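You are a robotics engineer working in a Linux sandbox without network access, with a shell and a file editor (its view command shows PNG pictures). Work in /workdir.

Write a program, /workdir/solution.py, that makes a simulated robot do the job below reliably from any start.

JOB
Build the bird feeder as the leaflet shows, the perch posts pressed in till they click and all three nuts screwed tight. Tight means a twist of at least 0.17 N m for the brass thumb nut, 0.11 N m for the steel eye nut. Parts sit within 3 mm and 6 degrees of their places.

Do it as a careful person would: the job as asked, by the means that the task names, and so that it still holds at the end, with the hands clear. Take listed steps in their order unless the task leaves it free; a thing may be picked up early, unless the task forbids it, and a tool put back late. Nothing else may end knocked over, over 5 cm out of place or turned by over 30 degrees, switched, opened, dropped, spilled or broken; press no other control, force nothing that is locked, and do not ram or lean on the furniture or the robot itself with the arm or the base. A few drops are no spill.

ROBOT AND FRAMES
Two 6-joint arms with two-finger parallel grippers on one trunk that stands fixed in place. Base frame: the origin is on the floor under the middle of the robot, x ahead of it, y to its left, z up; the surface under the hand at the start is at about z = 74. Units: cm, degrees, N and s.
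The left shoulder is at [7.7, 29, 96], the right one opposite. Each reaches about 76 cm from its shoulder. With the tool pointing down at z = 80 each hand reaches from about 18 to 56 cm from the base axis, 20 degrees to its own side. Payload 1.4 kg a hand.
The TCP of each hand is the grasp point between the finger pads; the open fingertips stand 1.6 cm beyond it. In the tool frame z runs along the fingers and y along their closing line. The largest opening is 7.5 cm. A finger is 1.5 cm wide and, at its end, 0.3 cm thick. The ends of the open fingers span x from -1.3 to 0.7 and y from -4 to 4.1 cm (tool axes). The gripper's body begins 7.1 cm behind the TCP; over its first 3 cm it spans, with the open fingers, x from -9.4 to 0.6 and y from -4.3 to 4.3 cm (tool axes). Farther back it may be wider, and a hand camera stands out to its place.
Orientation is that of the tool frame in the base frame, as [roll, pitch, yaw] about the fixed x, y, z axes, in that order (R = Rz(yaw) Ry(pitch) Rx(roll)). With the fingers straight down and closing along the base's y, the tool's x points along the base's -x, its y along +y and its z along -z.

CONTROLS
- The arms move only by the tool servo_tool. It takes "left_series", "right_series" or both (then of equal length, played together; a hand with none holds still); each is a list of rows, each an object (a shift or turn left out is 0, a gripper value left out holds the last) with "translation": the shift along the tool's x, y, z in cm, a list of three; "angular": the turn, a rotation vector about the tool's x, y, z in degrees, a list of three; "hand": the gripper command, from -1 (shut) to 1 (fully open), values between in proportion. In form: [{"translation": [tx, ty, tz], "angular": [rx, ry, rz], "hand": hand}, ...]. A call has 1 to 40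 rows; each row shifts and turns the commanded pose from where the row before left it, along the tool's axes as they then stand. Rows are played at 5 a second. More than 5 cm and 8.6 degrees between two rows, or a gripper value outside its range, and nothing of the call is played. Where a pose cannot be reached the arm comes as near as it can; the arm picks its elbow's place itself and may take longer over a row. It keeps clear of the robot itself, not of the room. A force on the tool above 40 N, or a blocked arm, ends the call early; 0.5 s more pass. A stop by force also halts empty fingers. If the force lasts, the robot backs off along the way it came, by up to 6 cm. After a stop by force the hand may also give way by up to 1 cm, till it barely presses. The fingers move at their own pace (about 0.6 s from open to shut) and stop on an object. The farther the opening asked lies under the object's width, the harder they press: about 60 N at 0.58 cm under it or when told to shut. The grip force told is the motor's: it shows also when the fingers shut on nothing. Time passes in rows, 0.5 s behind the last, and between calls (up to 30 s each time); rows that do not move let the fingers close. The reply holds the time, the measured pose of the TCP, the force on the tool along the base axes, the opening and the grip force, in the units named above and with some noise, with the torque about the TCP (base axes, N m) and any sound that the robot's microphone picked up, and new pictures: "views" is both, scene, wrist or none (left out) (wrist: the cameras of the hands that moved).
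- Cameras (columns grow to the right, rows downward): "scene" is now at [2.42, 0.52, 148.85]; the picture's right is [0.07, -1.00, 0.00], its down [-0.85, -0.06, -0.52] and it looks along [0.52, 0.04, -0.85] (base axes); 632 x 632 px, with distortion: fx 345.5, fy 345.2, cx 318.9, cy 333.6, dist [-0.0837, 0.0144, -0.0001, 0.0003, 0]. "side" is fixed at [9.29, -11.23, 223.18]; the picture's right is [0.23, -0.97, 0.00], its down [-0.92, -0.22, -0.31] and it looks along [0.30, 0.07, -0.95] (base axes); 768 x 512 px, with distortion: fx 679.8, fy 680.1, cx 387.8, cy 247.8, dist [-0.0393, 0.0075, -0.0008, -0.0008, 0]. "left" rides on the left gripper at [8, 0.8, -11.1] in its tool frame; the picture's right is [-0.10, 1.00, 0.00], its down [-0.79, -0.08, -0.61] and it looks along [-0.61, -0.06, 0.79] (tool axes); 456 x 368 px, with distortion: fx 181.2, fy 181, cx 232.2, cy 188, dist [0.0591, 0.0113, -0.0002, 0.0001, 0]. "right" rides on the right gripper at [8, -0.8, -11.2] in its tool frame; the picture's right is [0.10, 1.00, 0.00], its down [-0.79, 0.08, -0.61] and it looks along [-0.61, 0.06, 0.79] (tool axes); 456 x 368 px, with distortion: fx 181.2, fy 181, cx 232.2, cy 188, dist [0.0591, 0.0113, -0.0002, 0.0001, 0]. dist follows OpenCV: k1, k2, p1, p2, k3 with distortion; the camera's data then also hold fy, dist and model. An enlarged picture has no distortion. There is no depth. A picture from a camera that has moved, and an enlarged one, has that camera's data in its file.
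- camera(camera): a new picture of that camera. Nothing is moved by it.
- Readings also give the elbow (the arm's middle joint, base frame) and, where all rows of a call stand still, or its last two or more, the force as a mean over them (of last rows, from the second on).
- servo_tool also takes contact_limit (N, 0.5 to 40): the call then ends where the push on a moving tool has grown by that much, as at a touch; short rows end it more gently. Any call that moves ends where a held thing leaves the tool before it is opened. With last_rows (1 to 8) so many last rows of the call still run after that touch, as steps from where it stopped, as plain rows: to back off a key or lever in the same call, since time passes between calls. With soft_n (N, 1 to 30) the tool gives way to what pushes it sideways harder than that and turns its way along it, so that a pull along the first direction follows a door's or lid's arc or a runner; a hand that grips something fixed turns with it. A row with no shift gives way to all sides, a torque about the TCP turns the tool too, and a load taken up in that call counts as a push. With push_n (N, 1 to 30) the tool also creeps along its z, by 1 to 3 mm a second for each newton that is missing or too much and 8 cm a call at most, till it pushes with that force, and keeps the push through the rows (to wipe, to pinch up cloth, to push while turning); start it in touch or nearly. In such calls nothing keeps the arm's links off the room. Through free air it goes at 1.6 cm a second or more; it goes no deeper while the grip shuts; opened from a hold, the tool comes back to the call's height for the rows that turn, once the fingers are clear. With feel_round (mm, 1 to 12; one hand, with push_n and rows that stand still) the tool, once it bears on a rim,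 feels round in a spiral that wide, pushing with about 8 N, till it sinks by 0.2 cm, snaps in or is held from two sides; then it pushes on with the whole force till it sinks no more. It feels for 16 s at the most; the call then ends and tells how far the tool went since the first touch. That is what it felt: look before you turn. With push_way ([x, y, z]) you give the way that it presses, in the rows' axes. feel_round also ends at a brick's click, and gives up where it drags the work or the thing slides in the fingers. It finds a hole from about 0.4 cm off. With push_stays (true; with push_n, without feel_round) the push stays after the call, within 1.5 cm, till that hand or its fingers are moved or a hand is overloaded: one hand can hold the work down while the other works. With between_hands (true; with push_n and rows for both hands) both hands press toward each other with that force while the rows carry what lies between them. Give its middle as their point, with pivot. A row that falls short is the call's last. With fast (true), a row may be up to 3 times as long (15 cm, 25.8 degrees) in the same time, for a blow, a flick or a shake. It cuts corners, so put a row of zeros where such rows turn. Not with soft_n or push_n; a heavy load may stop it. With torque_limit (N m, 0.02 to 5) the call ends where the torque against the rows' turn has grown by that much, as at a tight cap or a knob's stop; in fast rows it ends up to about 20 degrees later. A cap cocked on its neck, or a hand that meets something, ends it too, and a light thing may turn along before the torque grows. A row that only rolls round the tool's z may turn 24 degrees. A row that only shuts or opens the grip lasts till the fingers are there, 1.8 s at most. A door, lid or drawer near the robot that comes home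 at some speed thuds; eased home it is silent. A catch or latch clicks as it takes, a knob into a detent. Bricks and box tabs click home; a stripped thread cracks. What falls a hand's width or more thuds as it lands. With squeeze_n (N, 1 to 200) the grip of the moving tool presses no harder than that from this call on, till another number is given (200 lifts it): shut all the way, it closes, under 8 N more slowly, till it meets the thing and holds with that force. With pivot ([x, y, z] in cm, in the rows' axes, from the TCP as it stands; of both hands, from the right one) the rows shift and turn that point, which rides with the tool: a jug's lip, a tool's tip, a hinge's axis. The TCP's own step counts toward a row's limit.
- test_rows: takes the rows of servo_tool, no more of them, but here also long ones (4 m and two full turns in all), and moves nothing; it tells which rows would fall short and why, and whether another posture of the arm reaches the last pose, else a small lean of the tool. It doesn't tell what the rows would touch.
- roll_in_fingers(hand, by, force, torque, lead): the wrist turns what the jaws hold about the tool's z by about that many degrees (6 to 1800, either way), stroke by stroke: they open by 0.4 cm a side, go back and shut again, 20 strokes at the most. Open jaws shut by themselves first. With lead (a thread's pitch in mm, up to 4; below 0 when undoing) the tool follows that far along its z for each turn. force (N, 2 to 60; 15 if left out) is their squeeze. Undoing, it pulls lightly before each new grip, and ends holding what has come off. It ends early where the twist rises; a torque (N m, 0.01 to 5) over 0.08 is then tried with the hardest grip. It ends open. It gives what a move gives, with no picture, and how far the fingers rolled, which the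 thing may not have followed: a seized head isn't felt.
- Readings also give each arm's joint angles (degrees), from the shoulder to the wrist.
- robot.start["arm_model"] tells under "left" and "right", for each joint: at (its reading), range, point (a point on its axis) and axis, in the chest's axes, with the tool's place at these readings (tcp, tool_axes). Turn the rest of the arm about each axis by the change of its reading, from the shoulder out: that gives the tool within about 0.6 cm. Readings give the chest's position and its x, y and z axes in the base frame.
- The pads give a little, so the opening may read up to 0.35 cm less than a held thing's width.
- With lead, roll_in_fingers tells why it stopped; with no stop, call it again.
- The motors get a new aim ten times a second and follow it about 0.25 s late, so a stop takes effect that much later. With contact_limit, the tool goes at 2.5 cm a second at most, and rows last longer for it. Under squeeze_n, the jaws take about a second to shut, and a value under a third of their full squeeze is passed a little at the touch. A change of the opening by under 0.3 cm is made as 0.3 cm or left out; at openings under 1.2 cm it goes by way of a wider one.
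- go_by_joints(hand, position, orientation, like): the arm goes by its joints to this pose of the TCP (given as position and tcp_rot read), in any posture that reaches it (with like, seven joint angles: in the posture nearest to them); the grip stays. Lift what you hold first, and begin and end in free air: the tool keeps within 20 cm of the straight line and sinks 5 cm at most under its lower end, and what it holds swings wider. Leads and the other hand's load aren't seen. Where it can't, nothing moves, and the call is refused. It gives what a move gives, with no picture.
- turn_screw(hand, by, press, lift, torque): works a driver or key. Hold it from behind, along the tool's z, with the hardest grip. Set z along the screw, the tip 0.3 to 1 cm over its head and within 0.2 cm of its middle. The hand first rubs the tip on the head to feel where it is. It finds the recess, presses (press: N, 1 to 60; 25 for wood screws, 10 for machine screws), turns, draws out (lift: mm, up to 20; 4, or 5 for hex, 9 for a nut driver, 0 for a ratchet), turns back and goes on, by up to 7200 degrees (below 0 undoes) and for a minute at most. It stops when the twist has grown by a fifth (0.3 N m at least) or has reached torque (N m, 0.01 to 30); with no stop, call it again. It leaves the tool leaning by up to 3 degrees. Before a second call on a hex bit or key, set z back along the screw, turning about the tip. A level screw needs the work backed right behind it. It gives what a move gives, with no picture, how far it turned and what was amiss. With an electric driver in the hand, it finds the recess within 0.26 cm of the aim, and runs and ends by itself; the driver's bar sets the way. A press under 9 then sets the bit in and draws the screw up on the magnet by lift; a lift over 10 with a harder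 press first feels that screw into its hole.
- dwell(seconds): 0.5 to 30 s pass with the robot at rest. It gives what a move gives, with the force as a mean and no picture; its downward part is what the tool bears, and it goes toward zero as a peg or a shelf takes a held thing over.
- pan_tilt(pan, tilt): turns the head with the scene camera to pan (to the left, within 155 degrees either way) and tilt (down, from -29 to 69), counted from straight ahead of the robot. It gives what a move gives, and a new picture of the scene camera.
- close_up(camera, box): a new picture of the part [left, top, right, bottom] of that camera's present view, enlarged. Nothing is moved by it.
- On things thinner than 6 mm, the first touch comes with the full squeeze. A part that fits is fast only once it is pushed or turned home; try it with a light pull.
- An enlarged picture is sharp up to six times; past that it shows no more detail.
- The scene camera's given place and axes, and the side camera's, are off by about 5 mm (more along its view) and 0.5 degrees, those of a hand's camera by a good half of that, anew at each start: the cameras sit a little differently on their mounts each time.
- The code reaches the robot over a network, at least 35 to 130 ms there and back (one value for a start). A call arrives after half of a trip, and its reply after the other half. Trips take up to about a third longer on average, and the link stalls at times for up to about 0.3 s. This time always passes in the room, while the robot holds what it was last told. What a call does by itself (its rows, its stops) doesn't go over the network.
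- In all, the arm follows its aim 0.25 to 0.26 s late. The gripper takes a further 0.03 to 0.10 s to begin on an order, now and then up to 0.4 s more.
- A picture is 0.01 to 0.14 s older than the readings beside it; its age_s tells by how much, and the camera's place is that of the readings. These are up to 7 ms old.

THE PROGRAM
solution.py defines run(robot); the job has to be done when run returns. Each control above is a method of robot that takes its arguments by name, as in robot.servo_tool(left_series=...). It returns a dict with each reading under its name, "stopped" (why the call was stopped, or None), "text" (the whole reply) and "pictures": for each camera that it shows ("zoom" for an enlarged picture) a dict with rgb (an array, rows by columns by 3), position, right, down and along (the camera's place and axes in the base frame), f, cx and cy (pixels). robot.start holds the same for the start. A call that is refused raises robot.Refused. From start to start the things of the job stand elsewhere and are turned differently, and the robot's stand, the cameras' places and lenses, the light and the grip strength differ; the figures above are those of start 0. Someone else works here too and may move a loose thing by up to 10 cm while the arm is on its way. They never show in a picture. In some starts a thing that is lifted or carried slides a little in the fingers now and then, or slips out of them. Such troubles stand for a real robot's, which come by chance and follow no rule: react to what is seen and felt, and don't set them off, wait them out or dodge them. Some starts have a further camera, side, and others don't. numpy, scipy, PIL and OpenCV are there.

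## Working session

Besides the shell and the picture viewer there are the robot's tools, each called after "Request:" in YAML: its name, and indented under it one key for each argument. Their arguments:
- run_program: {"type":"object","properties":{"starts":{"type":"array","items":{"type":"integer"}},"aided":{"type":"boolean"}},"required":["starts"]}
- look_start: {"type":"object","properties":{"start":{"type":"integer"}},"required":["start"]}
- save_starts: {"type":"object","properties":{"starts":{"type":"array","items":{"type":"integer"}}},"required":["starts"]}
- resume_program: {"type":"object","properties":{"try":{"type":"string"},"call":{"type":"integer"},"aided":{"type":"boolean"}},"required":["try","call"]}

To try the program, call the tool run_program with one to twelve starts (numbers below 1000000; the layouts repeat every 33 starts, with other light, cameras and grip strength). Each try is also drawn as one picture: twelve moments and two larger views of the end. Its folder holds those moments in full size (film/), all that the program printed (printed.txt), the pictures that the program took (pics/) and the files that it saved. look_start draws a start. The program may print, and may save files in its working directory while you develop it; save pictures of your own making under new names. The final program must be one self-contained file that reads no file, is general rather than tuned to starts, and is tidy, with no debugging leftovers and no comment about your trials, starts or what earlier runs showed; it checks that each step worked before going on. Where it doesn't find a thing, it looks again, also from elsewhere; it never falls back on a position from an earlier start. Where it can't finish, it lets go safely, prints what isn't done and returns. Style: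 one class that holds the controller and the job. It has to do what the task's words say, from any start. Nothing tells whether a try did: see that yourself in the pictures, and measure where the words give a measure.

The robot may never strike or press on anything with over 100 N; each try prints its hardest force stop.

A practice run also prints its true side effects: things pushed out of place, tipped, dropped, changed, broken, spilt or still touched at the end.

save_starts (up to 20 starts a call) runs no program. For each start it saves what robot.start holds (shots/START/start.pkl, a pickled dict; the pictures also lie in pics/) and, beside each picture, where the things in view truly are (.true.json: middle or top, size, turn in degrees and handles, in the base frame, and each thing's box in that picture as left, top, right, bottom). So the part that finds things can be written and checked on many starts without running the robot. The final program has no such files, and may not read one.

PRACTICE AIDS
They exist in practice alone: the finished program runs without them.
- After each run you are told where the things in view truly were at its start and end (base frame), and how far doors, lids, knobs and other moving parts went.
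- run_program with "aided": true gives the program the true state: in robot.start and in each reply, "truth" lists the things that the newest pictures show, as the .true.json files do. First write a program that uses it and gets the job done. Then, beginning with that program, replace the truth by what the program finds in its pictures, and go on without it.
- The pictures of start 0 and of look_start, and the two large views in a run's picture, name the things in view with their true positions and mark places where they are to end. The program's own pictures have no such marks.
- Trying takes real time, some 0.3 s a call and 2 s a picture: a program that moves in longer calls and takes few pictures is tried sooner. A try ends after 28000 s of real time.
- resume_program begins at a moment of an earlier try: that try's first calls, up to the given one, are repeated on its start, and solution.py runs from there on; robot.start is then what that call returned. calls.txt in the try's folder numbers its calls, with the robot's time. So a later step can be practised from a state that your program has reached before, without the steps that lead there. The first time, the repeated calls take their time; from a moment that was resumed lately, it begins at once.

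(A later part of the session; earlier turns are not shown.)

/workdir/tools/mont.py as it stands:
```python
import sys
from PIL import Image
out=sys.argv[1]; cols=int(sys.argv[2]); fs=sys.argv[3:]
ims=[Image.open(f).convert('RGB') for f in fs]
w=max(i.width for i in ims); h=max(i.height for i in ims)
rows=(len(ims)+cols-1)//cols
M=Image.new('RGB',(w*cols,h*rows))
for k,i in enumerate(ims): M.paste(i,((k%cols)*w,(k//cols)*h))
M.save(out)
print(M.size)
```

View /workdir/tmp/a.png

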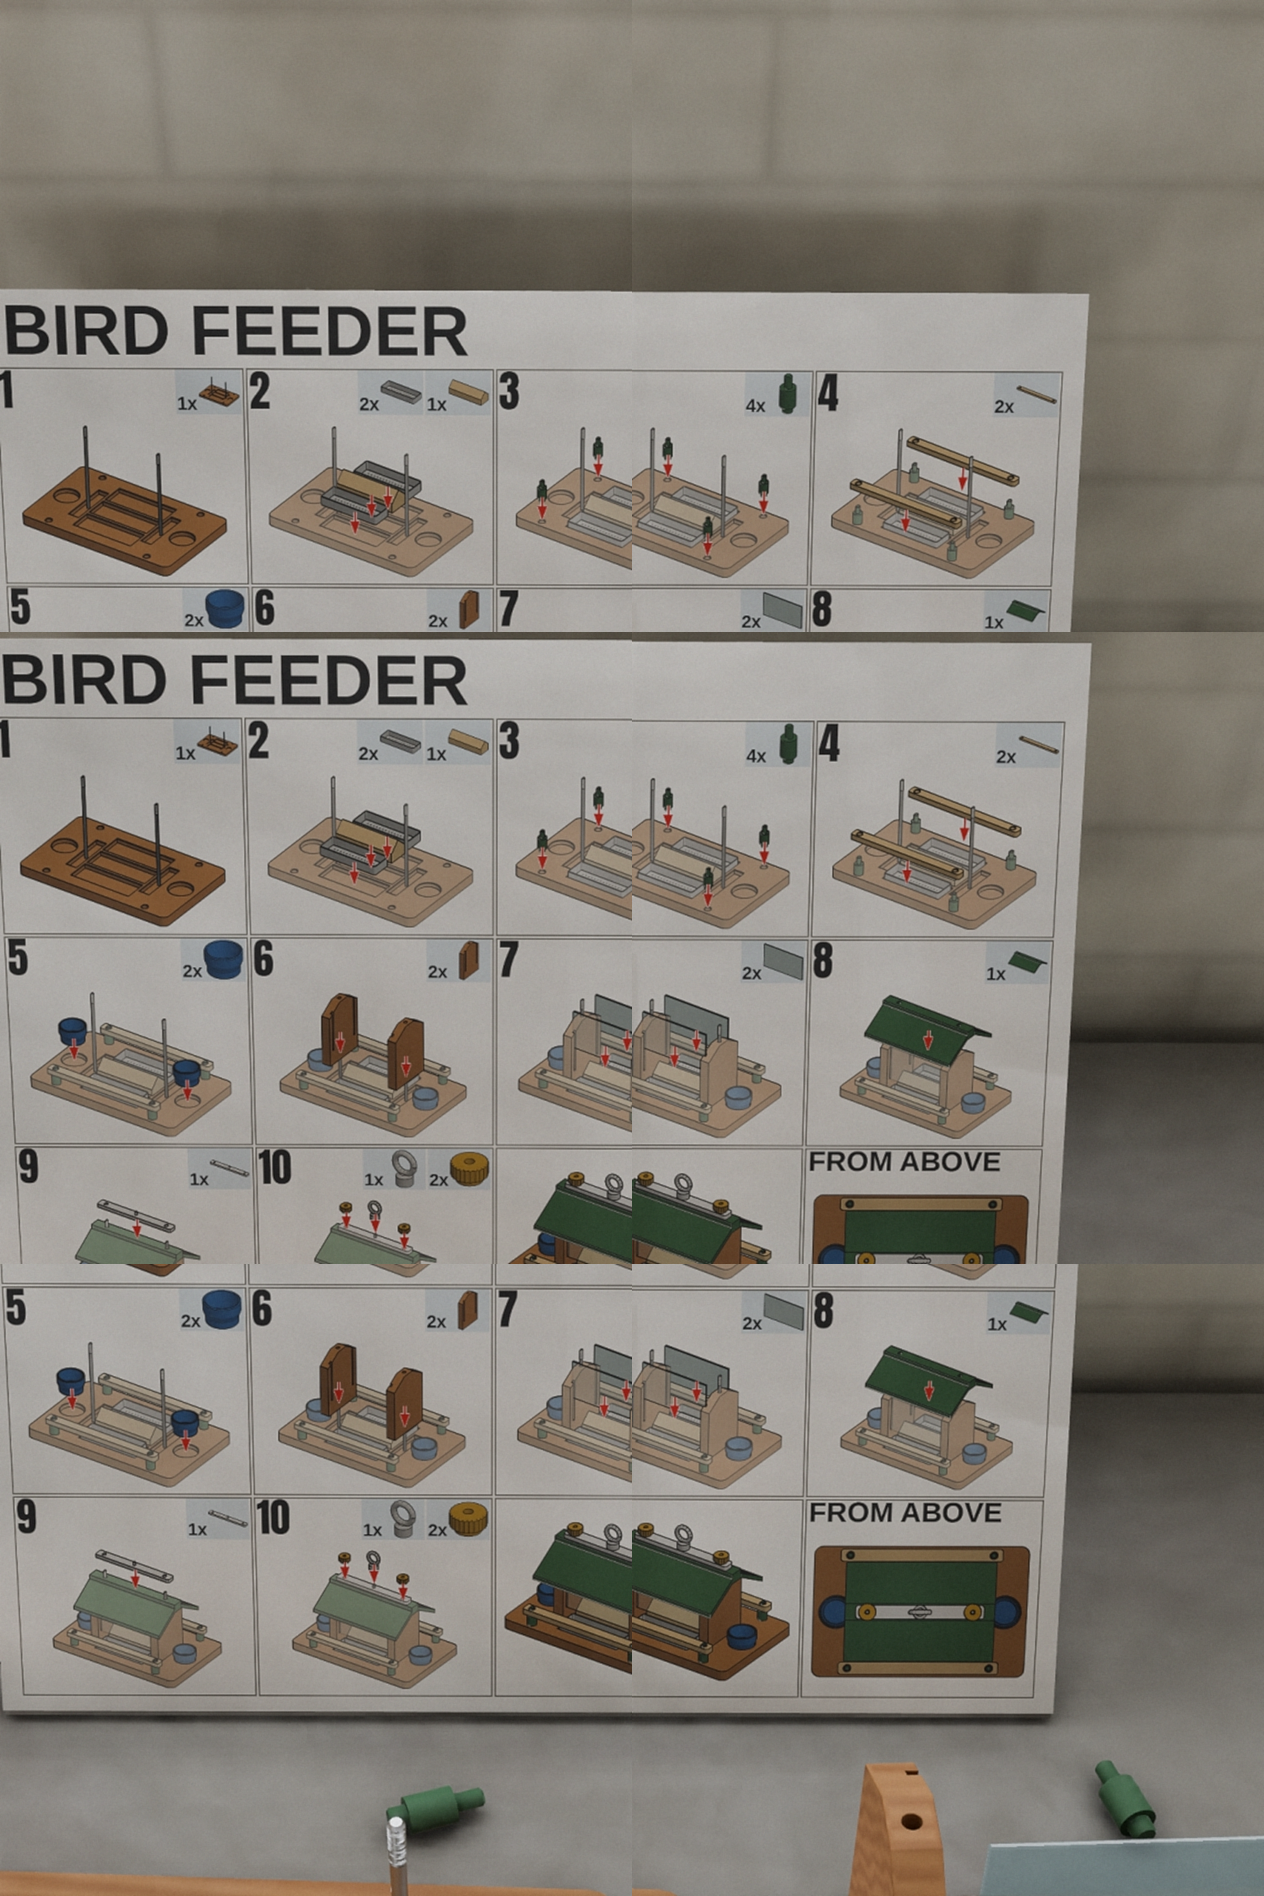

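View /workdir/tmp/b.png

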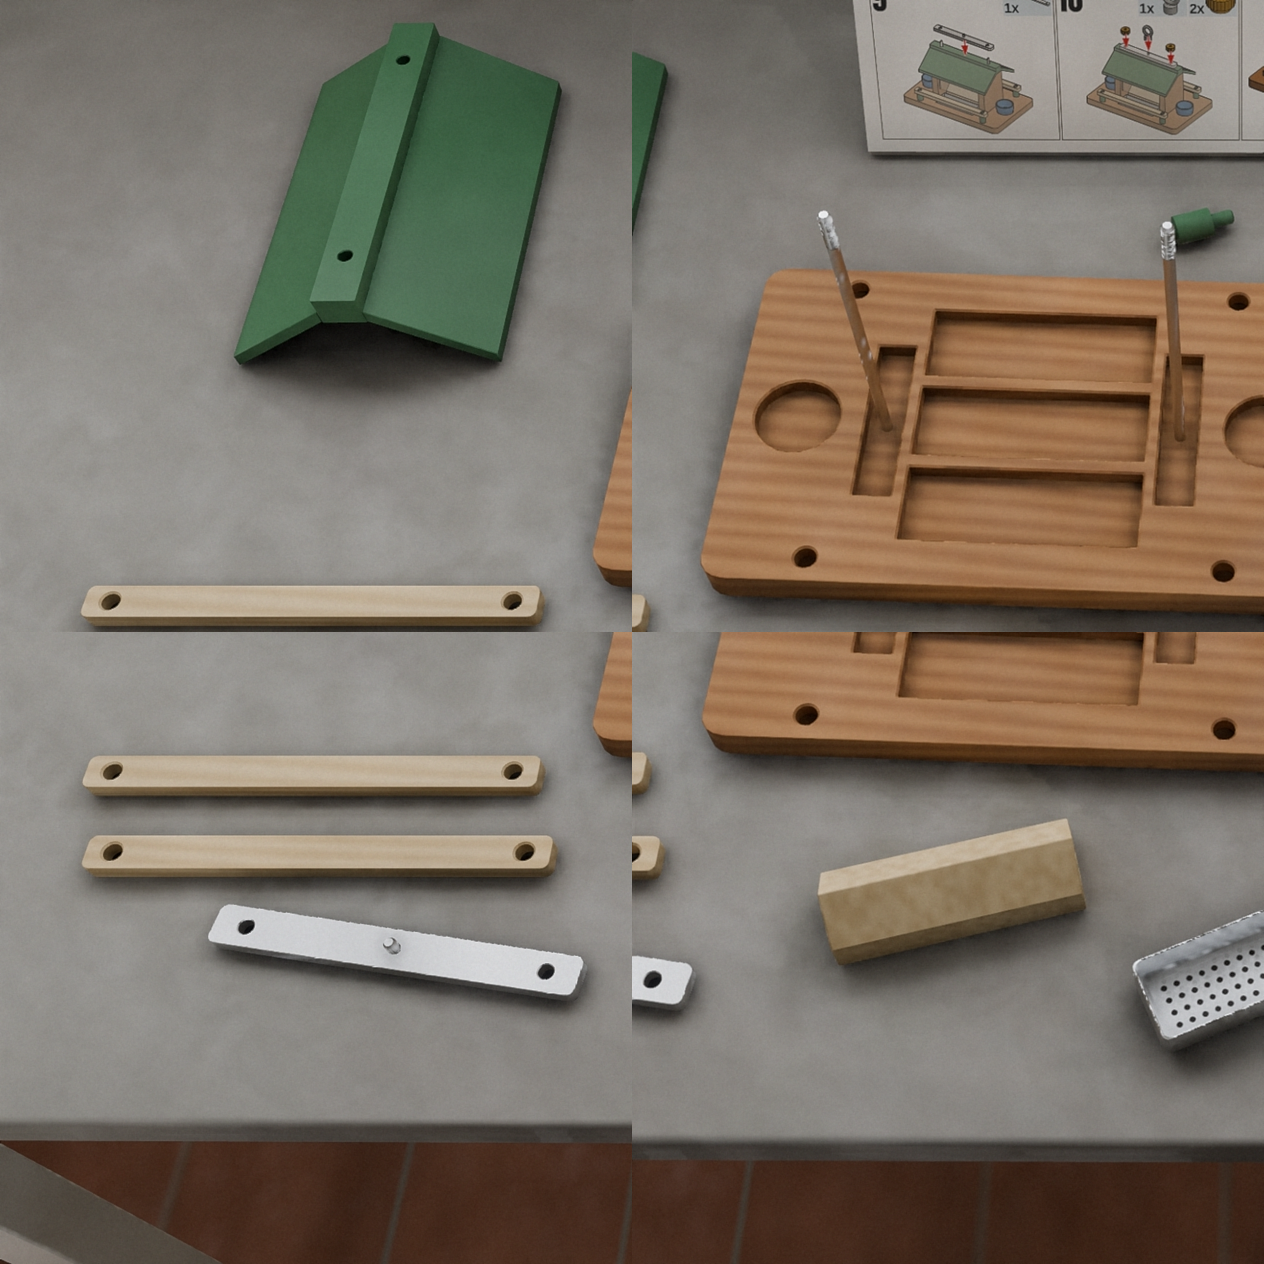

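View /workdir/tmp/c.png

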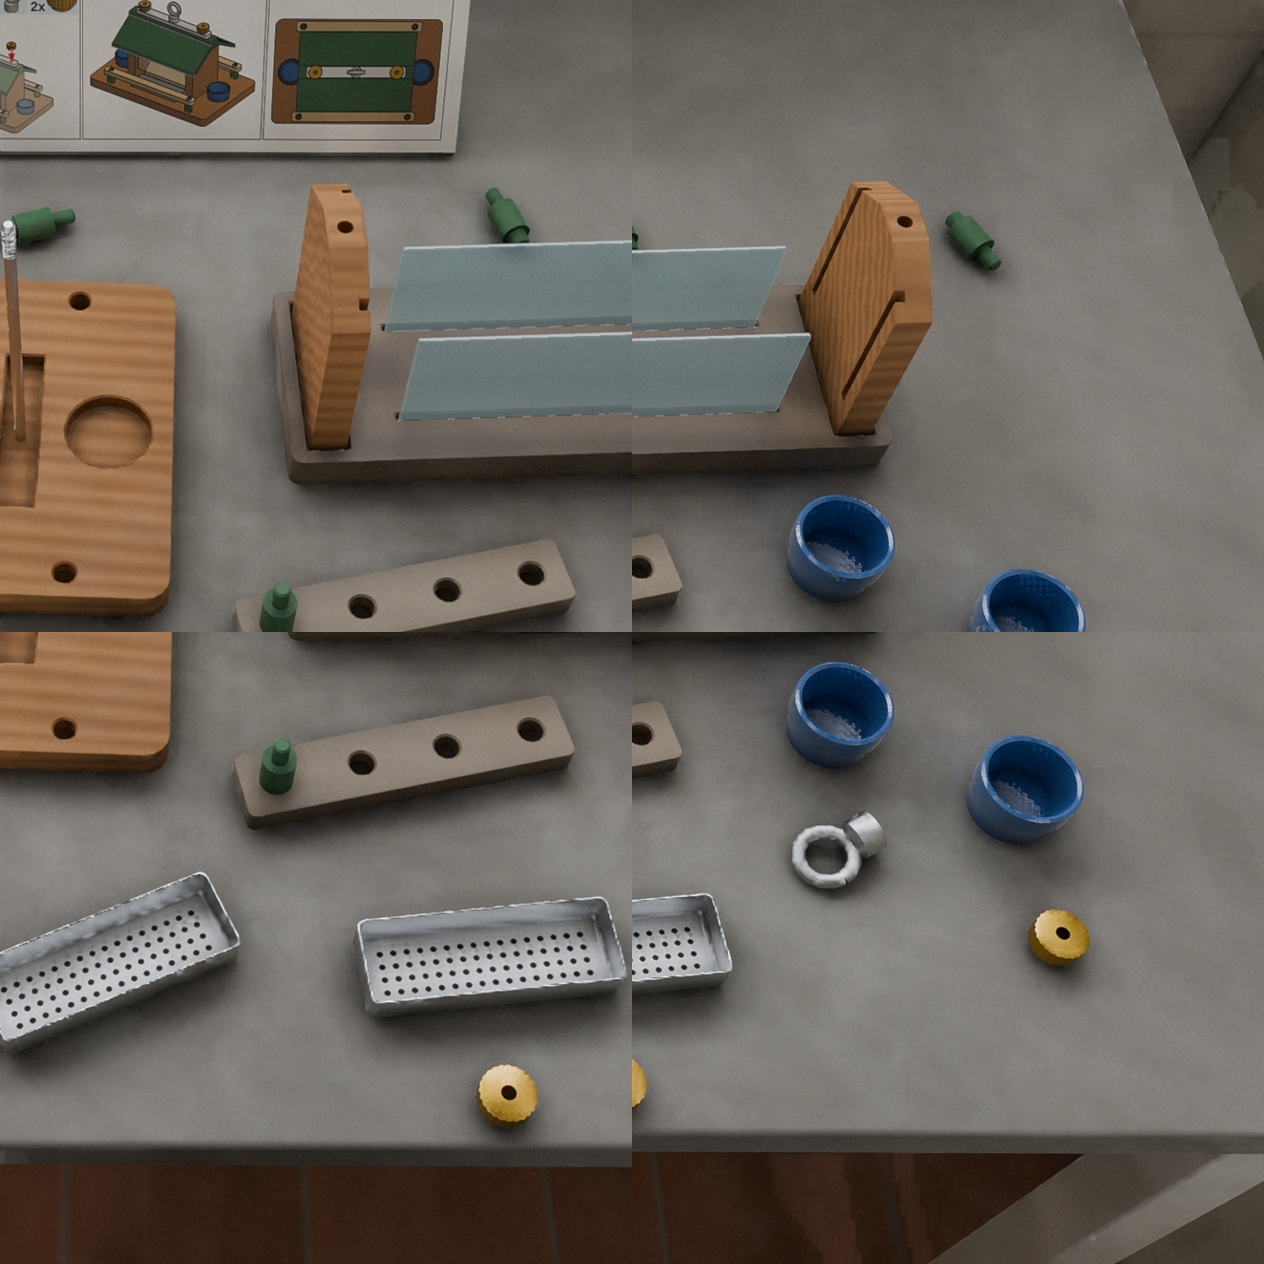

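```bash
cd /workdir; ls shots/*/pics | head -30; cat > tools/m2.py <<'E'
import pickle,sys
from PIL import Image
import numpy as np
ims=[]
for s in range(20):
    d=pickle.load(open(f'shots/{s}/start.pkl','rb'))
    print(s,list(d['pictures'].keys()), d['left_position'], d['right_position'], d['chest position'], d['head pan, tilt'], {k:(v['rgb'].shape,v['f']) for k,v in d['pictures'].items()})
    if 'side' in d['pictures']:
        ims.append(Image.fromarray(d['pictures']['side']['rgb']).crop((60,40,700,470)))
for j in range(0,len(ims),9):
    M=Image.new('RGB',(640*3,430*3))
    for k,i in enumerate(ims[j:j+9]): M.paste(i,((k%3)*640,(k//3)*430))
    M.save(f'tmp/sides{j//9}.png')
E
python3 tools/m2.py
```

```text
shots/0/pics:
000_left.json
000_left.png
000_left.true.json
000_right.json
000_right.png
000_right.true.json
000_scene.json
000_scene.png
000_scene.true.json
000_side.json
000_side.png
000_side.true.json

shots/1/pics:
000_left.json
000_left.png
000_left.true.json
000_right.json
000_right.png
000_right.true.json
000_scene.json
000_scene.png
000_scene.true.json
000_side.json
000_side.png
000_side.true.json

shots/10/pics:
000_left.json
0 ['scene', 'right', 'left', 'side'] [30.69, 13.16, 96.02] [30.44, -13.74, 96.01] [0.0, -0.0, 96.01] [4.2, 58.3] {'scene': ((632, 632, 3), 345.5), 'right': ((368, 456, 3), 181.2), 'left': ((368, 456, 3), 181.2), 'side': ((512, 768, 3), 679.8)}
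1 ['scene', 'right', 'left', 'side'] [31.53, 11.44, 96.0] [30.32, -54.78, 96.01] [0.0, -0.01, 96.0] [-7.1, 64.1] {'scene': ((632, 632, 3), 301.6), 'right': ((368, 456, 3), 181.2), 'left': ((368, 456, 3), 181.2), 'side': ((512, 768, 3), 575.6)}
2 ['scene', 'right', 'left', 'side'] [34.1, 19.82, 95.9] [31.83, -10.21, 95.91] [-0.01, 0.02, 95.98] [9.3, 60.9] {'scene': ((632, 632, 3), 308.6), 'right': ((368, 456, 3), 181.2), 'left': ((368, 456, 3), 181.2), 'side': ((512, 768, 3), 679.8)}
3 ['scene', 'right', 'left', 'side'] [32.42, 7.99, 95.92] [30.94, -54.21, 95.75] [-0.0, -0.0, 96.01] [-4.4, 63.9] {'scene': ((632, 632, 3), 357.8), 'right': ((368, 456, 3), 181.2), 'left': ((368, 456, 3), 181.2), 'side': ((512, 768, 3), 679.8)}
4 ['scene', 'right', 'left', 'side'] [26.22, 7.73, 98.37] [25.31, -46.99, 99.2] [-0.0, 0.01, 96.01] [2.1, 57.2] {'scene': ((632, 632, 3), 316.2), 'right': ((368, 456, 3), 181.2), 'left': ((368, 456, 3), 181.2), 'side': ((512, 768, 3), 470.2)}
5 ['scene', 'right', 'left', 'side'] [35.56, 17.12, 95.92] [26.16, -46.23, 95.8] [-0.01, 0.01, 96.01] [-2.3, 58.6] {'scene': ((632, 632, 3), 297.7), 'right': ((368, 456, 3), 181.2), 'left': ((368, 456, 3), 181.2), 'side': ((512, 768, 3), 596.3)}
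6 ['scene', 'right', 'left', 'side'] [29.58, 15.57, 100.55] [28.04, -43.24, 95.65] [-0.0, -0.01, 95.99] [2.5, 51.2] {'scene': ((632, 632, 3), 319.5), 'right': ((368, 456, 3), 181.2), 'left': ((368, 456, 3), 181.2), 'side': ((512, 768, 3), 643.3)}
7 ['scene', 'right', 'left', 'side'] [28.17, 42.81, 95.68] [31.77, -23.47, 95.87] [-0.01, 0.02, 96.02] [-2.1, 57.1] {'scene': ((632, 632, 3), 339.8), 'right': ((368, 456, 3), 181.2), 'left': ((368, 456, 3), 181.2), 'side': ((512, 768, 3), 666.0)}
8 ['scene', 'right', 'left', 'side'] [25.05, 10.76, 102.15] [27.02, -45.04, 95.85] [-0.01, 0.01, 96.0] [-2.8, 58.1] {'scene': ((632, 632, 3), 290.6), 'right': ((368, 456, 3), 181.2), 'left': ((368, 456, 3), 181.2), 'side': ((512, 768, 3), 679.8)}
9 ['scene', 'right', 'left', 'side'] [31.87, 10.29, 95.88] [29.25, -15.96, 102.08] [0.0, -0.02, 96.0] [5.8, 59.3] {'scene': ((632, 632, 3), 309.5), 'right': ((368, 456, 3), 181.2), 'left': ((368, 456, 3), 181.2), 'side': ((512, 768, 3), 524.7)}
10 ['scene', 'right', 'left', 'side'] [31.03, 12.38, 95.93] [36.1, -21.15, 95.9] [0.0, 0.01, 96.01] [-1.4, 62.2] {'scene': ((632, 632, 3), 322.7), 'right': ((368, 456, 3), 181.2), 'left': ((368, 456, 3), 181.2), 'side': ((512, 768, 3), 510.4)}
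11 ['scene', 'right', 'left', 'side'] [32.16, 9.26, 95.87] [30.46, -25.08, 99.8] [0.02, -0.0, 96.01] [4.7, 68.8] {'scene': ((632, 632, 3), 320.2), 'right': ((368, 456, 3), 181.2), 'left': ((368, 456, 3), 181.2), 'side': ((512, 768, 3), 539.9)}
12 ['scene', 'right', 'left', 'side'] [29.4, 15.9, 98.5] [26.83, -44.92, 100.95] [0.0, 0.0, 96.01] [4.1, 57.3] {'scene': ((632, 632, 3), 342.3), 'right': ((368, 456, 3), 181.2), 'left': ((368, 456, 3), 181.2), 'side': ((512, 768, 3), 679.8)}
13 ['scene', 'right', 'left', 'side'] [32.46, 8.12, 95.89] [27.17, -57.82, 95.98] [-0.0, -0.02, 96.0] [-5.1, 58.6] {'scene': ((632, 632, 3), 383.2), 'right': ((368, 456, 3), 181.2), 'left': ((368, 456, 3), 181.2), 'side': ((512, 768, 3), 497.6)}
14 ['scene', 'right', 'left', 'side'] [32.01, 9.65, 95.89] [34.88, -18.48, 95.9] [0.01, 0.01, 96.01] [1.6, 57.8] {'scene': ((632, 632, 3), 343.7), 'right': ((368, 456, 3), 181.2), 'left': ((368, 456, 3), 181.2), 'side': ((512, 768, 3), 632.6)}
15 ['scene', 'right', 'left', 'side'] [30.61, 13.13, 95.95] [25.0, -47.95, 95.84] [-0.01, 0.0, 96.01] [-3.7, 58.4] {'scene': ((632, 632, 3), 348.5), 'right': ((368, 456, 3), 181.2), 'left': ((368, 456, 3), 181.2), 'side': ((512, 768, 3), 599.3)}
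16 ['scene', 'right', 'left', 'side'] [35.61, 17.17, 96.0] [25.61, -46.91, 99.36] [0.01, 0.0, 96.01] [2.9, 59.8] {'scene': ((632, 632, 3), 322.4), 'right': ((368, 456, 3), 181.2), 'left': ((368, 456, 3), 181.2), 'side': ((512, 768, 3), 679.8)}
17 ['scene', 'right', 'left', 'side'] [31.15, 12.08, 95.98] [24.54, -47.97, 98.6] [0.0, 0.01, 95.98] [-1.9, 62.1] {'scene': ((632, 632, 3), 311.8), 'right': ((368, 456, 3), 181.2), 'left': ((368, 456, 3), 181.2), 'side': ((512, 768, 3), 459.7)}
18 ['scene', 'right', 'left', 'side'] [26.58, 6.6, 99.52] [26.2, -58.49, 95.96] [-0.0, -0.0, 96.01] [-2.7, 58.4] {'scene': ((632, 632, 3), 326.7), 'right': ((368, 456, 3), 181.2), 'left': ((368, 456, 3), 181.2), 'side': ((512, 768, 3), 467.9)}
19 ['scene', 'right', 'left', 'side'] [29.1, 16.39, 98.54] [26.44, -45.5, 101.37] [-0.0, -0.01, 96.0] [5.1, 51.3] {'scene': ((632, 632, 3), 314.3), 'right': ((368, 456, 3), 181.2), 'left': ((368, 456, 3), 181.2), 'side': ((512, 768, 3), 679.8)}
```

View /workdir/tmp/sides0.png

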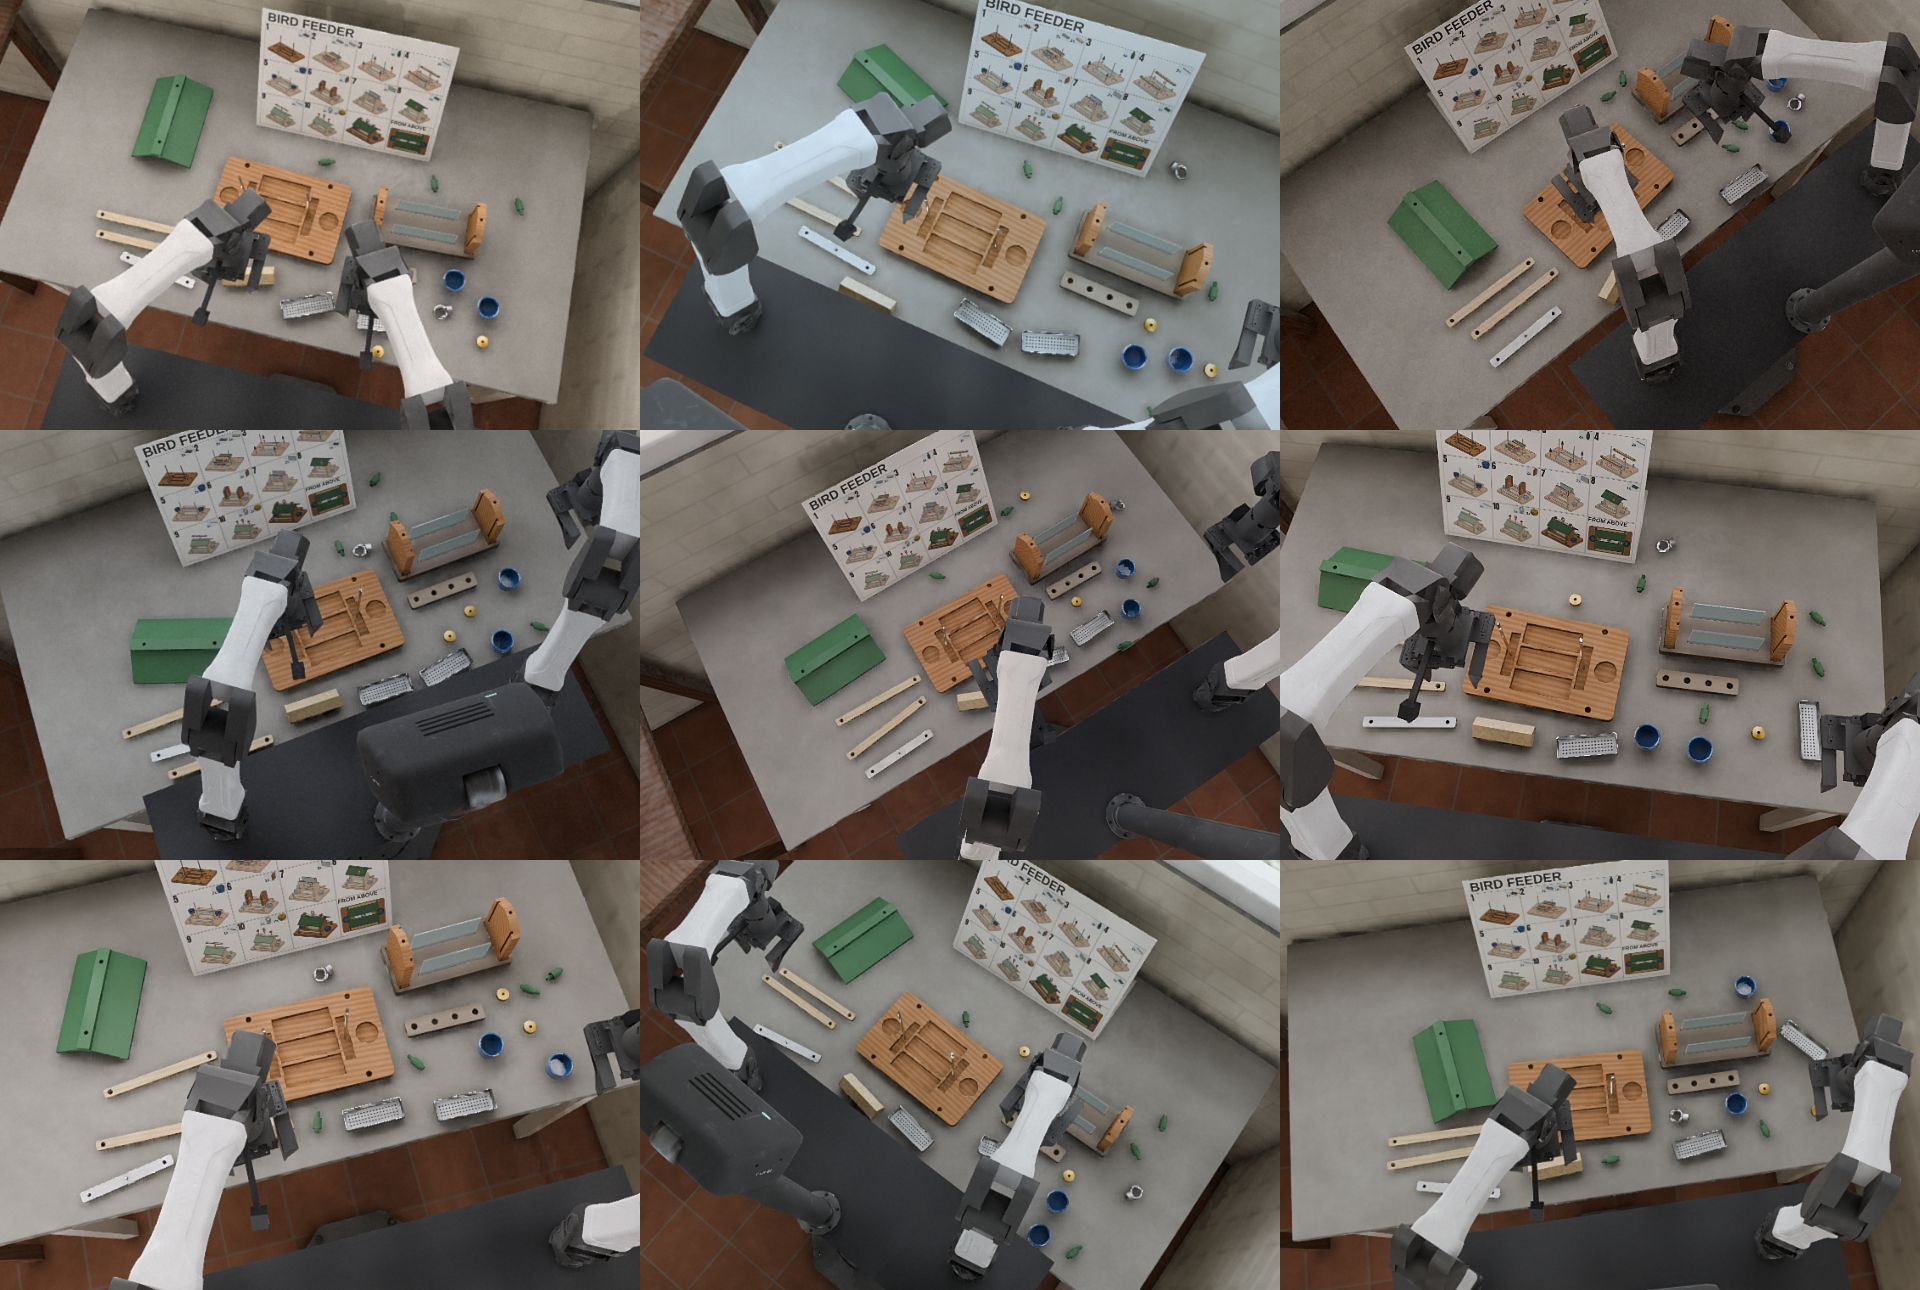

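```bash
cd /workdir; cat > tools/stat.py <<'E'
import json,glob,collections
T={}
for s in range(20):
    seen={}
    for f in glob.glob(f'shots/{s}/pics/*.true.json'):
        for t in json.load(open(f))['things']:
            seen[(t['name'],tuple(t.get('centre',t.get('top'))))]=t
    T[s]=list(seen.values())
names=collections.OrderedDict()
for s in T:
    for t in T[s]: names.setdefault(t['name'],[]).append((s,t))
for n,l in names.items():
    print('##',n, set(tuple(t['size']) for s,t in l), set(tuple(t['foot_top_z']) for s,t in l))
    print(' '.join(f"{s}:({t['centre'][0]:.0f},{t['centre'][1]:.0f},{t['yaw']:.0f}{'' if not t['tilt'] else ' t%d'%t['tilt']})" for s,t in l))
json.dump(T,open('tmp/truth20.json','w'))
E
python3 tools/stat.py
```

```text
## feeder floor {(30.0, 19.0, 16.9)} {(74.0, 90.9)}
0:(54,11,88) 1:(38,1,-91) 2:(43,15,-82) 3:(38,-2,-90) 4:(48,6,-90) 5:(48,6,-94) 6:(53,3,-90) 7:(37,6,-92) 8:(42,3,-92) 9:(49,10,-89) 10:(42,2,-94) 11:(44,-1,-94) 12:(67,10,92) 13:(47,-0,-99) 14:(49,2,-88) 15:(50,4,-88) 16:(46,3,177) 17:(47,0,9) 18:(43,-2,-90) 19:(49,4,-88)
## seed wedge {(11.4, 3.9, 3.6)} {(74.0, 77.6)}
0:(37,14,-75) 1:(18,13,-93) 2:(25,23,-68) 3:(23,7,-92) 4:(33,12,-112) 5:(32,11,-92) 6:(39,15,-76) 7:(21,12,81) 8:(28,10,-86) 9:(33,15,101) 10:(26,11,83) 11:(27,15,86) 12:(47,22,-8) 13:(27,9,10) 14:(34,10,92) 15:(32,15,53) 16:(27,22,103) 17:(24,6,-92) 18:(27,6,-91) 19:(32,13,119)
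## steel seed pan {(11.4, 4.0, 1.8)} {(74.0, 75.8)}
0:(34,-1,-66) 0:(34,-18,-84) 1:(22,-10,-100) 1:(24,-24,-71) 2:(27,9,94) 2:(24,-12,-92) 3:(21,-9,-94) 3:(20,-23,-81) 4:(33,-6,-102) 4:(34,-21,-87) 5:(32,-5,-78) 5:(40,-47,-176) 6:(37,-6,-90) 6:(34,-23,-92) 7:(22,-2,-97) 7:(30,-22,-77) 8:(28,-21,-83) 8:(48,-49,-139) 9:(32,-2,97) 9:(30,-15,-91) 10:(24,-3,-100) 10:(27,-19,-82) 11:(28,-9,-94) 11:(27,-24,52) 12:(46,8,7) 12:(47,-16,80) 13:(30,-8,-87) 13:(31,-24,-164) 14:(33,-5,-94) 14:(40,-24,-95) 15:(31,-5,81) 15:(38,-20,94) 16:(50,23,-19) 16:(26,-15,100) 17:(27,-10,-90) 17:(28,-24,91) 18:(26,-11,115) 18:(27,-26,-90) 19:(33,-1,116) 19:(28,-26,85)
## blue water cup {(4.8, 4.8, 3.0)} {(74.0, 77.0)}
0:(46,-31,170) 0:(42,-39,-26) 1:(31,-48,59) 1:(28,-40,51) 2:(39,-35,-85) 2:(29,-26,-38) 3:(34,-44,1) 3:(21,-36,123) 4:(42,-38,143) 4:(33,-32,-36) 5:(35,-16,-123) 5:(34,-26,-39) 6:(37,-43,157) 6:(44,-31,157) 7:(20,-38,131) 7:(28,-37,-80) 8:(63,-38,-53) 8:(36,-30,6) 9:(32,-27,-45) 9:(36,-43,-118) 10:(38,-52,124) 10:(29,-33,-75) 11:(33,-36,-2) 11:(31,-43,160) 12:(41,-28,178) 12:(55,-36,-92) 13:(68,-41,-136) 13:(22,-43,-142) 14:(50,-46,4) 14:(39,-45,-5) 15:(43,-51,104) 15:(30,-33,-168) 16:(31,-45,-120) 16:(58,-41,-90) 17:(34,-36,-175) 17:(38,-43,-9) 18:(34,-36,120) 18:(31,-50,-62) 19:(54,-50,68) 19:(41,-26,-90)
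## perch rail {(22.6, 1.8, 1.0)} {(74.0, 75.0)}
0:(39,39,-90) 0:(43,40,-90) 1:(30,32,-92) 1:(38,35,-98) 2:(35,44,-89) 2:(40,47,-90) 3:(32,34,-90) 3:(20,28,89) 4:(38,35,-82) 4:(45,34,-91) 5:(39,36,-86) 5:(48,39,-86) 6:(44,35,88) 6:(55,32,-83) 7:(30,40,-89) 7:(34,37,-87) 8:(34,35,-88) 8:(39,34,-90) 9:(29,42,86) 9:(46,40,-81) 10:(30,39,-89) 10:(34,35,-89) 11:(34,30,-90) 11:(48,25,-22) 12:(49,38,-97) 12:(54,40,-90) 13:(32,30,-87) 13:(46,34,-100) 14:(38,31,-80) 14:(44,35,-94) 15:(38,34,-90) 15:(46,38,90) 16:(34,40,-90) 16:(39,38,-93) 17:(32,30,-91) 17:(37,32,-92) 18:(36,32,-98) 18:(55,20,-172) 19:(38,33,-79) 19:(43,35,-90)
## hopper end {(1.8, 9.0, 12.5)} {(74.6, 87.1)}
0:(57,-11,-87) 0:(58,-32,93) 1:(47,-23,-89) 1:(47,-44,91) 2:(53,-8,-90) 2:(53,-29,90) 3:(48,-23,-90) 3:(48,-44,90) 4:(57,-16,-88) 4:(58,-37,92) 5:(58,-18,-90) 5:(58,-39,90) 6:(65,-18,-88) 6:(66,-40,92) 7:(47,-17,-89) 7:(48,-38,91) 8:(52,-18,-91) 8:(52,-39,89) 9:(56,-11,-89) 9:(57,-32,91) 10:(48,-18,-93) 10:(46,-39,87) 11:(54,-22,-87) 11:(55,-44,93) 12:(69,-11,-89) 12:(69,-32,91) 13:(53,-21,-89) 13:(54,-43,91) 14:(59,-18,-94) 14:(58,-40,86) 15:(57,-19,-92) 15:(56,-40,88) 16:(53,-13,-90) 16:(53,-34,90) 17:(53,-25,-91) 17:(53,-46,89) 18:(53,-22,-87) 18:(54,-44,93) 19:(56,-19,-89) 19:(56,-41,91)
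## clear hopper pane {(13.8, 0.3, 7.6)} {(74.6, 82.2)}
0:(54,-22,-87) 0:(60,-22,-87) 1:(44,-33,-89) 1:(50,-33,-89) 2:(50,-19,-90) 2:(56,-19,-90) 3:(45,-34,-90) 3:(50,-34,-90) 4:(54,-27,-88) 4:(60,-26,-88) 5:(55,-29,-90) 5:(60,-29,-90) 6:(62,-29,-88) 6:(68,-29,-88) 7:(45,-28,-89) 7:(50,-28,-89) 8:(49,-28,-91) 8:(54,-28,-91) 9:(54,-21,-89) 9:(59,-21,-89) 10:(44,-28,-93) 10:(50,-29,-93) 11:(52,-33,-87) 11:(58,-33,-87) 12:(66,-22,-89) 12:(72,-22,-89) 13:(51,-32,-89) 13:(56,-32,-89) 14:(56,-29,-94) 14:(61,-29,-94) 15:(54,-29,-92) 15:(60,-29,-92) 16:(50,-24,-90) 16:(56,-24,-90) 17:(50,-36,-91) 17:(56,-36,-91) 18:(51,-33,-87) 18:(56,-33,-87) 19:(53,-30,-89) 19:(59,-30,-89)
## green feeder roof {(21.0, 14.4, 5.5)} {(74.0, 79.5)}
0:(69,42,-179) 1:(61,28,68) 2:(57,48,-174) 3:(45,28,-110) 4:(60,38,94) 5:(60,44,85) 6:(72,41,-20) 7:(52,38,167) 8:(53,30,-171) 9:(64,45,-4) 10:(50,40,160) 11:(44,45,-92) 12:(64,47,89) 13:(67,36,151) 14:(60,38,-12) 15:(60,40,175) 16:(52,42,-77) 17:(51,33,-72) 18:(52,38,113) 19:(60,40,-46)
## hanger bar {(18.0, 2.0, 1.6)} {(74.0, 75.6)}
0:(34,34,-99) 1:(24,23,-96) 2:(28,46,-88) 3:(24,33,-94) 4:(32,35,-87) 5:(32,30,-83) 6:(37,42,100) 7:(20,35,-80) 8:(26,32,-103) 9:(34,47,-95) 10:(24,35,-97) 11:(28,36,-105) 12:(42,40,-101) 13:(26,24,101) 14:(30,39,-87) 15:(32,36,-79) 16:(27,43,-72) 17:(26,24,-90) 18:(28,32,-83) 19:(30,38,-74)
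## green perch post {(1.6, 1.6, 4.0)} {(74.0, 75.6), (74.6, 78.7)}
0:(42,-8,-77) 0:(68,3,-71 t90) 1:(56,-6,33 t90) 1:(19,-47,57 t90) 2:(60,-2,-97 t90) 2:(36,-21,27 t90) 3:(55,-12,-178 t90) 3:(68,-26,-52 t90) 4:(66,5,-134 t90) 4:(36,-42,98 t90) 5:(41,-26,-9 t90) 5:(67,-11,-8 t90) 6:(45,-16,32 t90) 6:(56,-49,111 t90) 7:(50,5,-137 t90) 7:(58,-46,18 t90) 8:(30,-36,13 t90) 8:(28,-2,91 t90) 9:(66,-8,177 t90) 9:(37,-18,65 t90) 10:(36,-36,90 t90) 10:(20,-35,-177 t90) 11:(46,-54,43 t90) 11:(44,-48,141 t90) 12:(79,-39,162 t90) 12:(48,-6,-178 t90) 13:(29,-47,123 t90) 13:(22,-32,59 t90) 14:(32,-43,-156 t90) 14:(67,0,173 t90) 15:(73,-30,-109 t90) 15:(41,-45,-1 t90) 16:(28,-28,7 t90) 16:(26,7,87 t90) 17:(22,-6,30 t90) 17:(69,-39,-135 t90) 18:(23,-34,-100 t90) 18:(34,-24,-61 t90) 19:(68,-27,128 t90) 19:(64,-6,158 t90)
```

```bash
cd /workdir; cat > solution.py <<'E'
import numpy as np, time, os
from scipy.spatial.transform import Rotation as Rot
def run(robot):
    print(os.getcwd(), os.path.exists('/workdir/tools/mont.py'), os.cpu_count())
    def show(tag,r,t0):
        print(tag, r['t'], r['left_position'], r['left_tcp_rot'], r['left_force'], r['left_joint angles'], r['stopped'], 'wall %.2f'%(time.time()-t0))
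    t0=time.time(); r=robot.servo_tool(left_series=[{"translation":[-2,2,2]}]*5); show('big',r,t0)
    print(r.keys())
    for i in range(2):
        t0=time.time(); r=robot.servo_tool(left_series=[{}]); show('zero',r,t0)
    for ax in range(3):
        for sgn in (1,-1):
            for i in range(6):
                d=[0,0,0]; d[ax]=0.1*sgn
                t0=time.time(); r=robot.servo_tool(left_series=[{"translation":d}]); show(str(d),r,t0)
    for ax in range(3):
        for sgn in (1,-1):
            for i in range(3):
                d=[0,0,0]; d[ax]=1*sgn
                t0=time.time(); r=robot.servo_tool(left_series=[{"angular":d}]); show('rot'+str(d),r,t0)
    t0=time.time(); r=robot.servo_tool(left_series=[{}]*40); show('zero40',r,t0)
    t0=time.time(); r=robot.camera(camera='left'); print('cam',time.time()-t0, r.keys(), r['pictures']['left'].keys())
    t0=time.time(); r=robot.close_up(camera='left',box=[180,150,280,230]); print('zoom',time.time()-t0, r.keys(), {k:v for k,v in r['pictures']['zoom'].items() if k!='rgb'}, r['pictures']['zoom']['rgb'].shape)
    t0=time.time(); r=robot.close_up(camera='left',box=[180,150,380,200]); print('zoom',time.time()-t0, {k:v for k,v in r['pictures']['zoom'].items() if k!='rgb'}, r['pictures']['zoom']['rgb'].shape)
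    t0=time.time(); r=robot.close_up(camera='left',box=[0,0,100,80]); print('zoom',time.time()-t0, {k:v for k,v in r['pictures']['zoom'].items() if k!='rgb'}, r['pictures']['zoom']['rgb'].shape)
    t0=time.time(); r=robot.close_up(camera='scene',box=[180,150,280,230]); print('zoom',time.time()-t0)
    t0=time.time(); r=robot.test_rows(left_series=[{"translation":[-40,0,0]}]); print('test',time.time()-t0, r)
    t0=time.time(); r=robot.servo_tool(left_series=[{"hand":-1}],views='wrist'); print(r['text'])
    t0=time.time(); r=robot.close_up(camera='left',box=[130,130,330,290])
    t0=time.time(); r=robot.servo_tool(left_series=[{"hand":-0.5}],views='wrist'); print(r['text'])
    t0=time.time(); r=robot.close_up(camera='left',box=[130,130,330,290])
E
```

```text
(no output)
```

Request:
run_program:
  starts: [0]

```text
start 0: the program ran to its end; ended at 58 s after 68 calls; force stops 0; side effects: none; picture: runs/004_start0/film.png
truly, at the start (base frame, cm): feeder floor middle [53.6, 11.2, 82.5], turned 88.0 degrees; seed wedge middle [36.9, 13.7, 75.8], turned -75.0 degrees; steel seed pan middle [33.6, -0.6, 74.9], turned -66.0 degrees; blue water cup middle [46.2, -30.6, 75.5], turned 170.0 degrees; perch rail middle [38.7, 38.8, 74.5], turned -90.0 degrees; hopper end middle [56.6, -11.3, 80.8], turned -87.0 degrees; clear hopper pane middle [54.3, -22.0, 78.4], turned -87.0 degrees; steel seed pan middle [33.9, -17.5, 74.9], turned -84.0 degrees; blue water cup middle [42.0, -38.8, 75.5], turned -26.0 degrees; perch rail middle [43.1, 40.3, 74.5], turned -90.0 degrees; hopper end middle [57.6, -32.4, 80.8], turned 93.0 degrees; clear hopper pane middle [59.9, -21.7, 78.4], turned -87.0 degrees; green feeder roof middle [69.1, 41.5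, 76.7], turned -179.0 degrees; hanger bar middle [33.7, 34.0, 74.8], turned -99.0 degrees; green perch post middle [42.5, -8.4, 76.7], turned -77.0 degrees; green perch post middle [67.5, 3.2, 74.8], turned -71.0 degrees
truly, at the end (base frame, cm): feeder floor middle [53.6, 11.2, 82.5], turned 88.0 degrees; seed wedge middle [36.9, 13.7, 75.8], turned -75.0 degrees; steel seed pan middle [33.6, -0.6, 74.9], turned -66.0 degrees; blue water cup middle [46.2, -30.6, 75.5], turned 170.0 degrees; perch rail middle [38.7, 38.8, 74.5], turned -90.0 degrees; hopper end middle [56.6, -11.3, 80.8], turned -87.0 degrees; clear hopper pane middle [54.3, -22.0, 78.4], turned -87.0 degrees; steel seed pan middle [33.9, -17.5, 74.9], turned -84.0 degrees; blue water cup middle [42.0, -38.8, 75.5], turned -26.0 degrees; perch rail middle [43.1, 40.3, 74.5], turned -90.0 degrees; hopper end middle [57.6, -32.4, 80.8], turned 93.0 degrees; clear hopper pane middle [59.9, -21.7, 78.4], turned -87.0 degrees; green feeder roof middle [69.1, 41.5, 76.7], turned -179.0 degrees; hanger bar middle [33.7, 34.0, 74.8], turned -99.0 degrees; green perch post middle [42.5, -8.4, 76.7], turned -77.0 degrees; green perch post middle [67.5, 3.2, 74.8], turned -71.0 degrees
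 array([ 0.7881, -0.0807,  0.6103]), 'along': array([ 0.6063, -0.07  , -0.7922]), 'f': 426.1, 'cx': 122.0, 'cy': 216.6, 'age_s': 0.132} (373, 456, 3)
zoom 0.6540300846099854 {'position': array([32.65, 24.  , 97.15]), 'right': array([ 0.1066,  0.9943, -0.0063]), 'down': array([ 0.7881, -0.0807,  0.6103]), 'along': array([ 0.6063, -0.07  , -0.7922]), 'f': 901.3, 'cx': 1042.0, 'cy': 851.4, 'age_s': 0.118} (373, 456, 3)
zoom 0.8369460105895996
test 0.2318439483642578 {'stopped': None, 'text': 'left hand would fall short: row 1 (row 1: joint 4 at its end (1 is at the shoulder); short by 28.1 cm and 0.0 degrees; no clear posture reaches the last pose from here)', 'left hand would fall short': 'row 1 (row 1: joint 4 at its end (1 is at the shoulder); short by 28.1 cm and 0.0 degrees; no clear posture reaches the last pose from here)', 'pictures': {}}
t: 56.7
left_position: [40.66, 23.01, 85.98]
left_tcp_rot: [-179.7, -0.1, 179.8]
left_force: [0.6, 0.0, 0.9]
left_mean force: [0.37, -0.03, 0.11]
left_ft_torque: [-0.05, 0.0, 0.01]
left_width: 0.0
left_finger_force: 46.3
left_joint angles: [10.1, 31.8, 0.0, 91.4, 56.8, 89.7, 9.8]
left_elbow: [21.72, 27.2, 118.38]
right_position: [30.44, -13.74, 96.0]
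right_tcp_rot: [179.8, 0.0, -179.9]
right_force: [0.0, 0.3, -1.0]
right_mean force: [-0.12, -0.11, 0.0]
right_ft_torque: [-0.02, -0.01, 0.03]
right_width: 7.5
right_finger_force: 0.1
right_joint angles: [29.3, 12.9, 0.0, 94.7, 72.3, 89.8, 29.3]
right_elbow: [12.9, -26.11, 121.7]
left joints allow a turn about the tool's z of: [130.0, -110.0]
chest position: [0.0, -0.0, 96.01]
chest axes: [[1.0, 0.0, 0.0], [0.0, 1.0, 0.0], [0.0, 0.0, 1.0]]
head pan, tilt: [4.2, 58.3]
t: 57.8
left_position: [40.66, 23.0, 85.98]
left_tcp_rot: [-179.7, -0.1, 179.7]
left_force: [0.6, 0.3, 0.6]
left_mean force: [0.26, 0.12, 0.51]
left_ft_torque: [0.03, 0.03, -0.01]
left_width: 1.89
left_finger_force: 0.1
left_joint angles: [10.1, 31.9, 0.0, 91.4, 56.8, 89.7, 9.8]
left_elbow: [21.72, 27.2, 118.38]
right_position: [30.44, -13.74, 96.0]
right_tcp_rot: [179.8, 0.0, -179.9]
right_force: [-0.6, -0.2, 0.8]
right_mean force: [-0.32, 0.11, 0.1]
right_ft_torque: [0.0, 0.03, 0.01]
right_width: 7.5
right_finger_force: 0.1
right_joint angles: [29.3, 12.9, 0.0, 94.7, 72.3, 89.8, 29.3]
right_elbow: [12.9, -26.11, 121.7]
left joints allow a turn about the tool's z of: [130.0, -110.0]
chest position: [0.0, -0.0, 96.01]
chest axes: [[1.0, 0.0, 0.0], [0.0, 1.0, 0.0], [0.0, 0.0, 1.0]]
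head pan, tilt: [4.2, 58.3]
```

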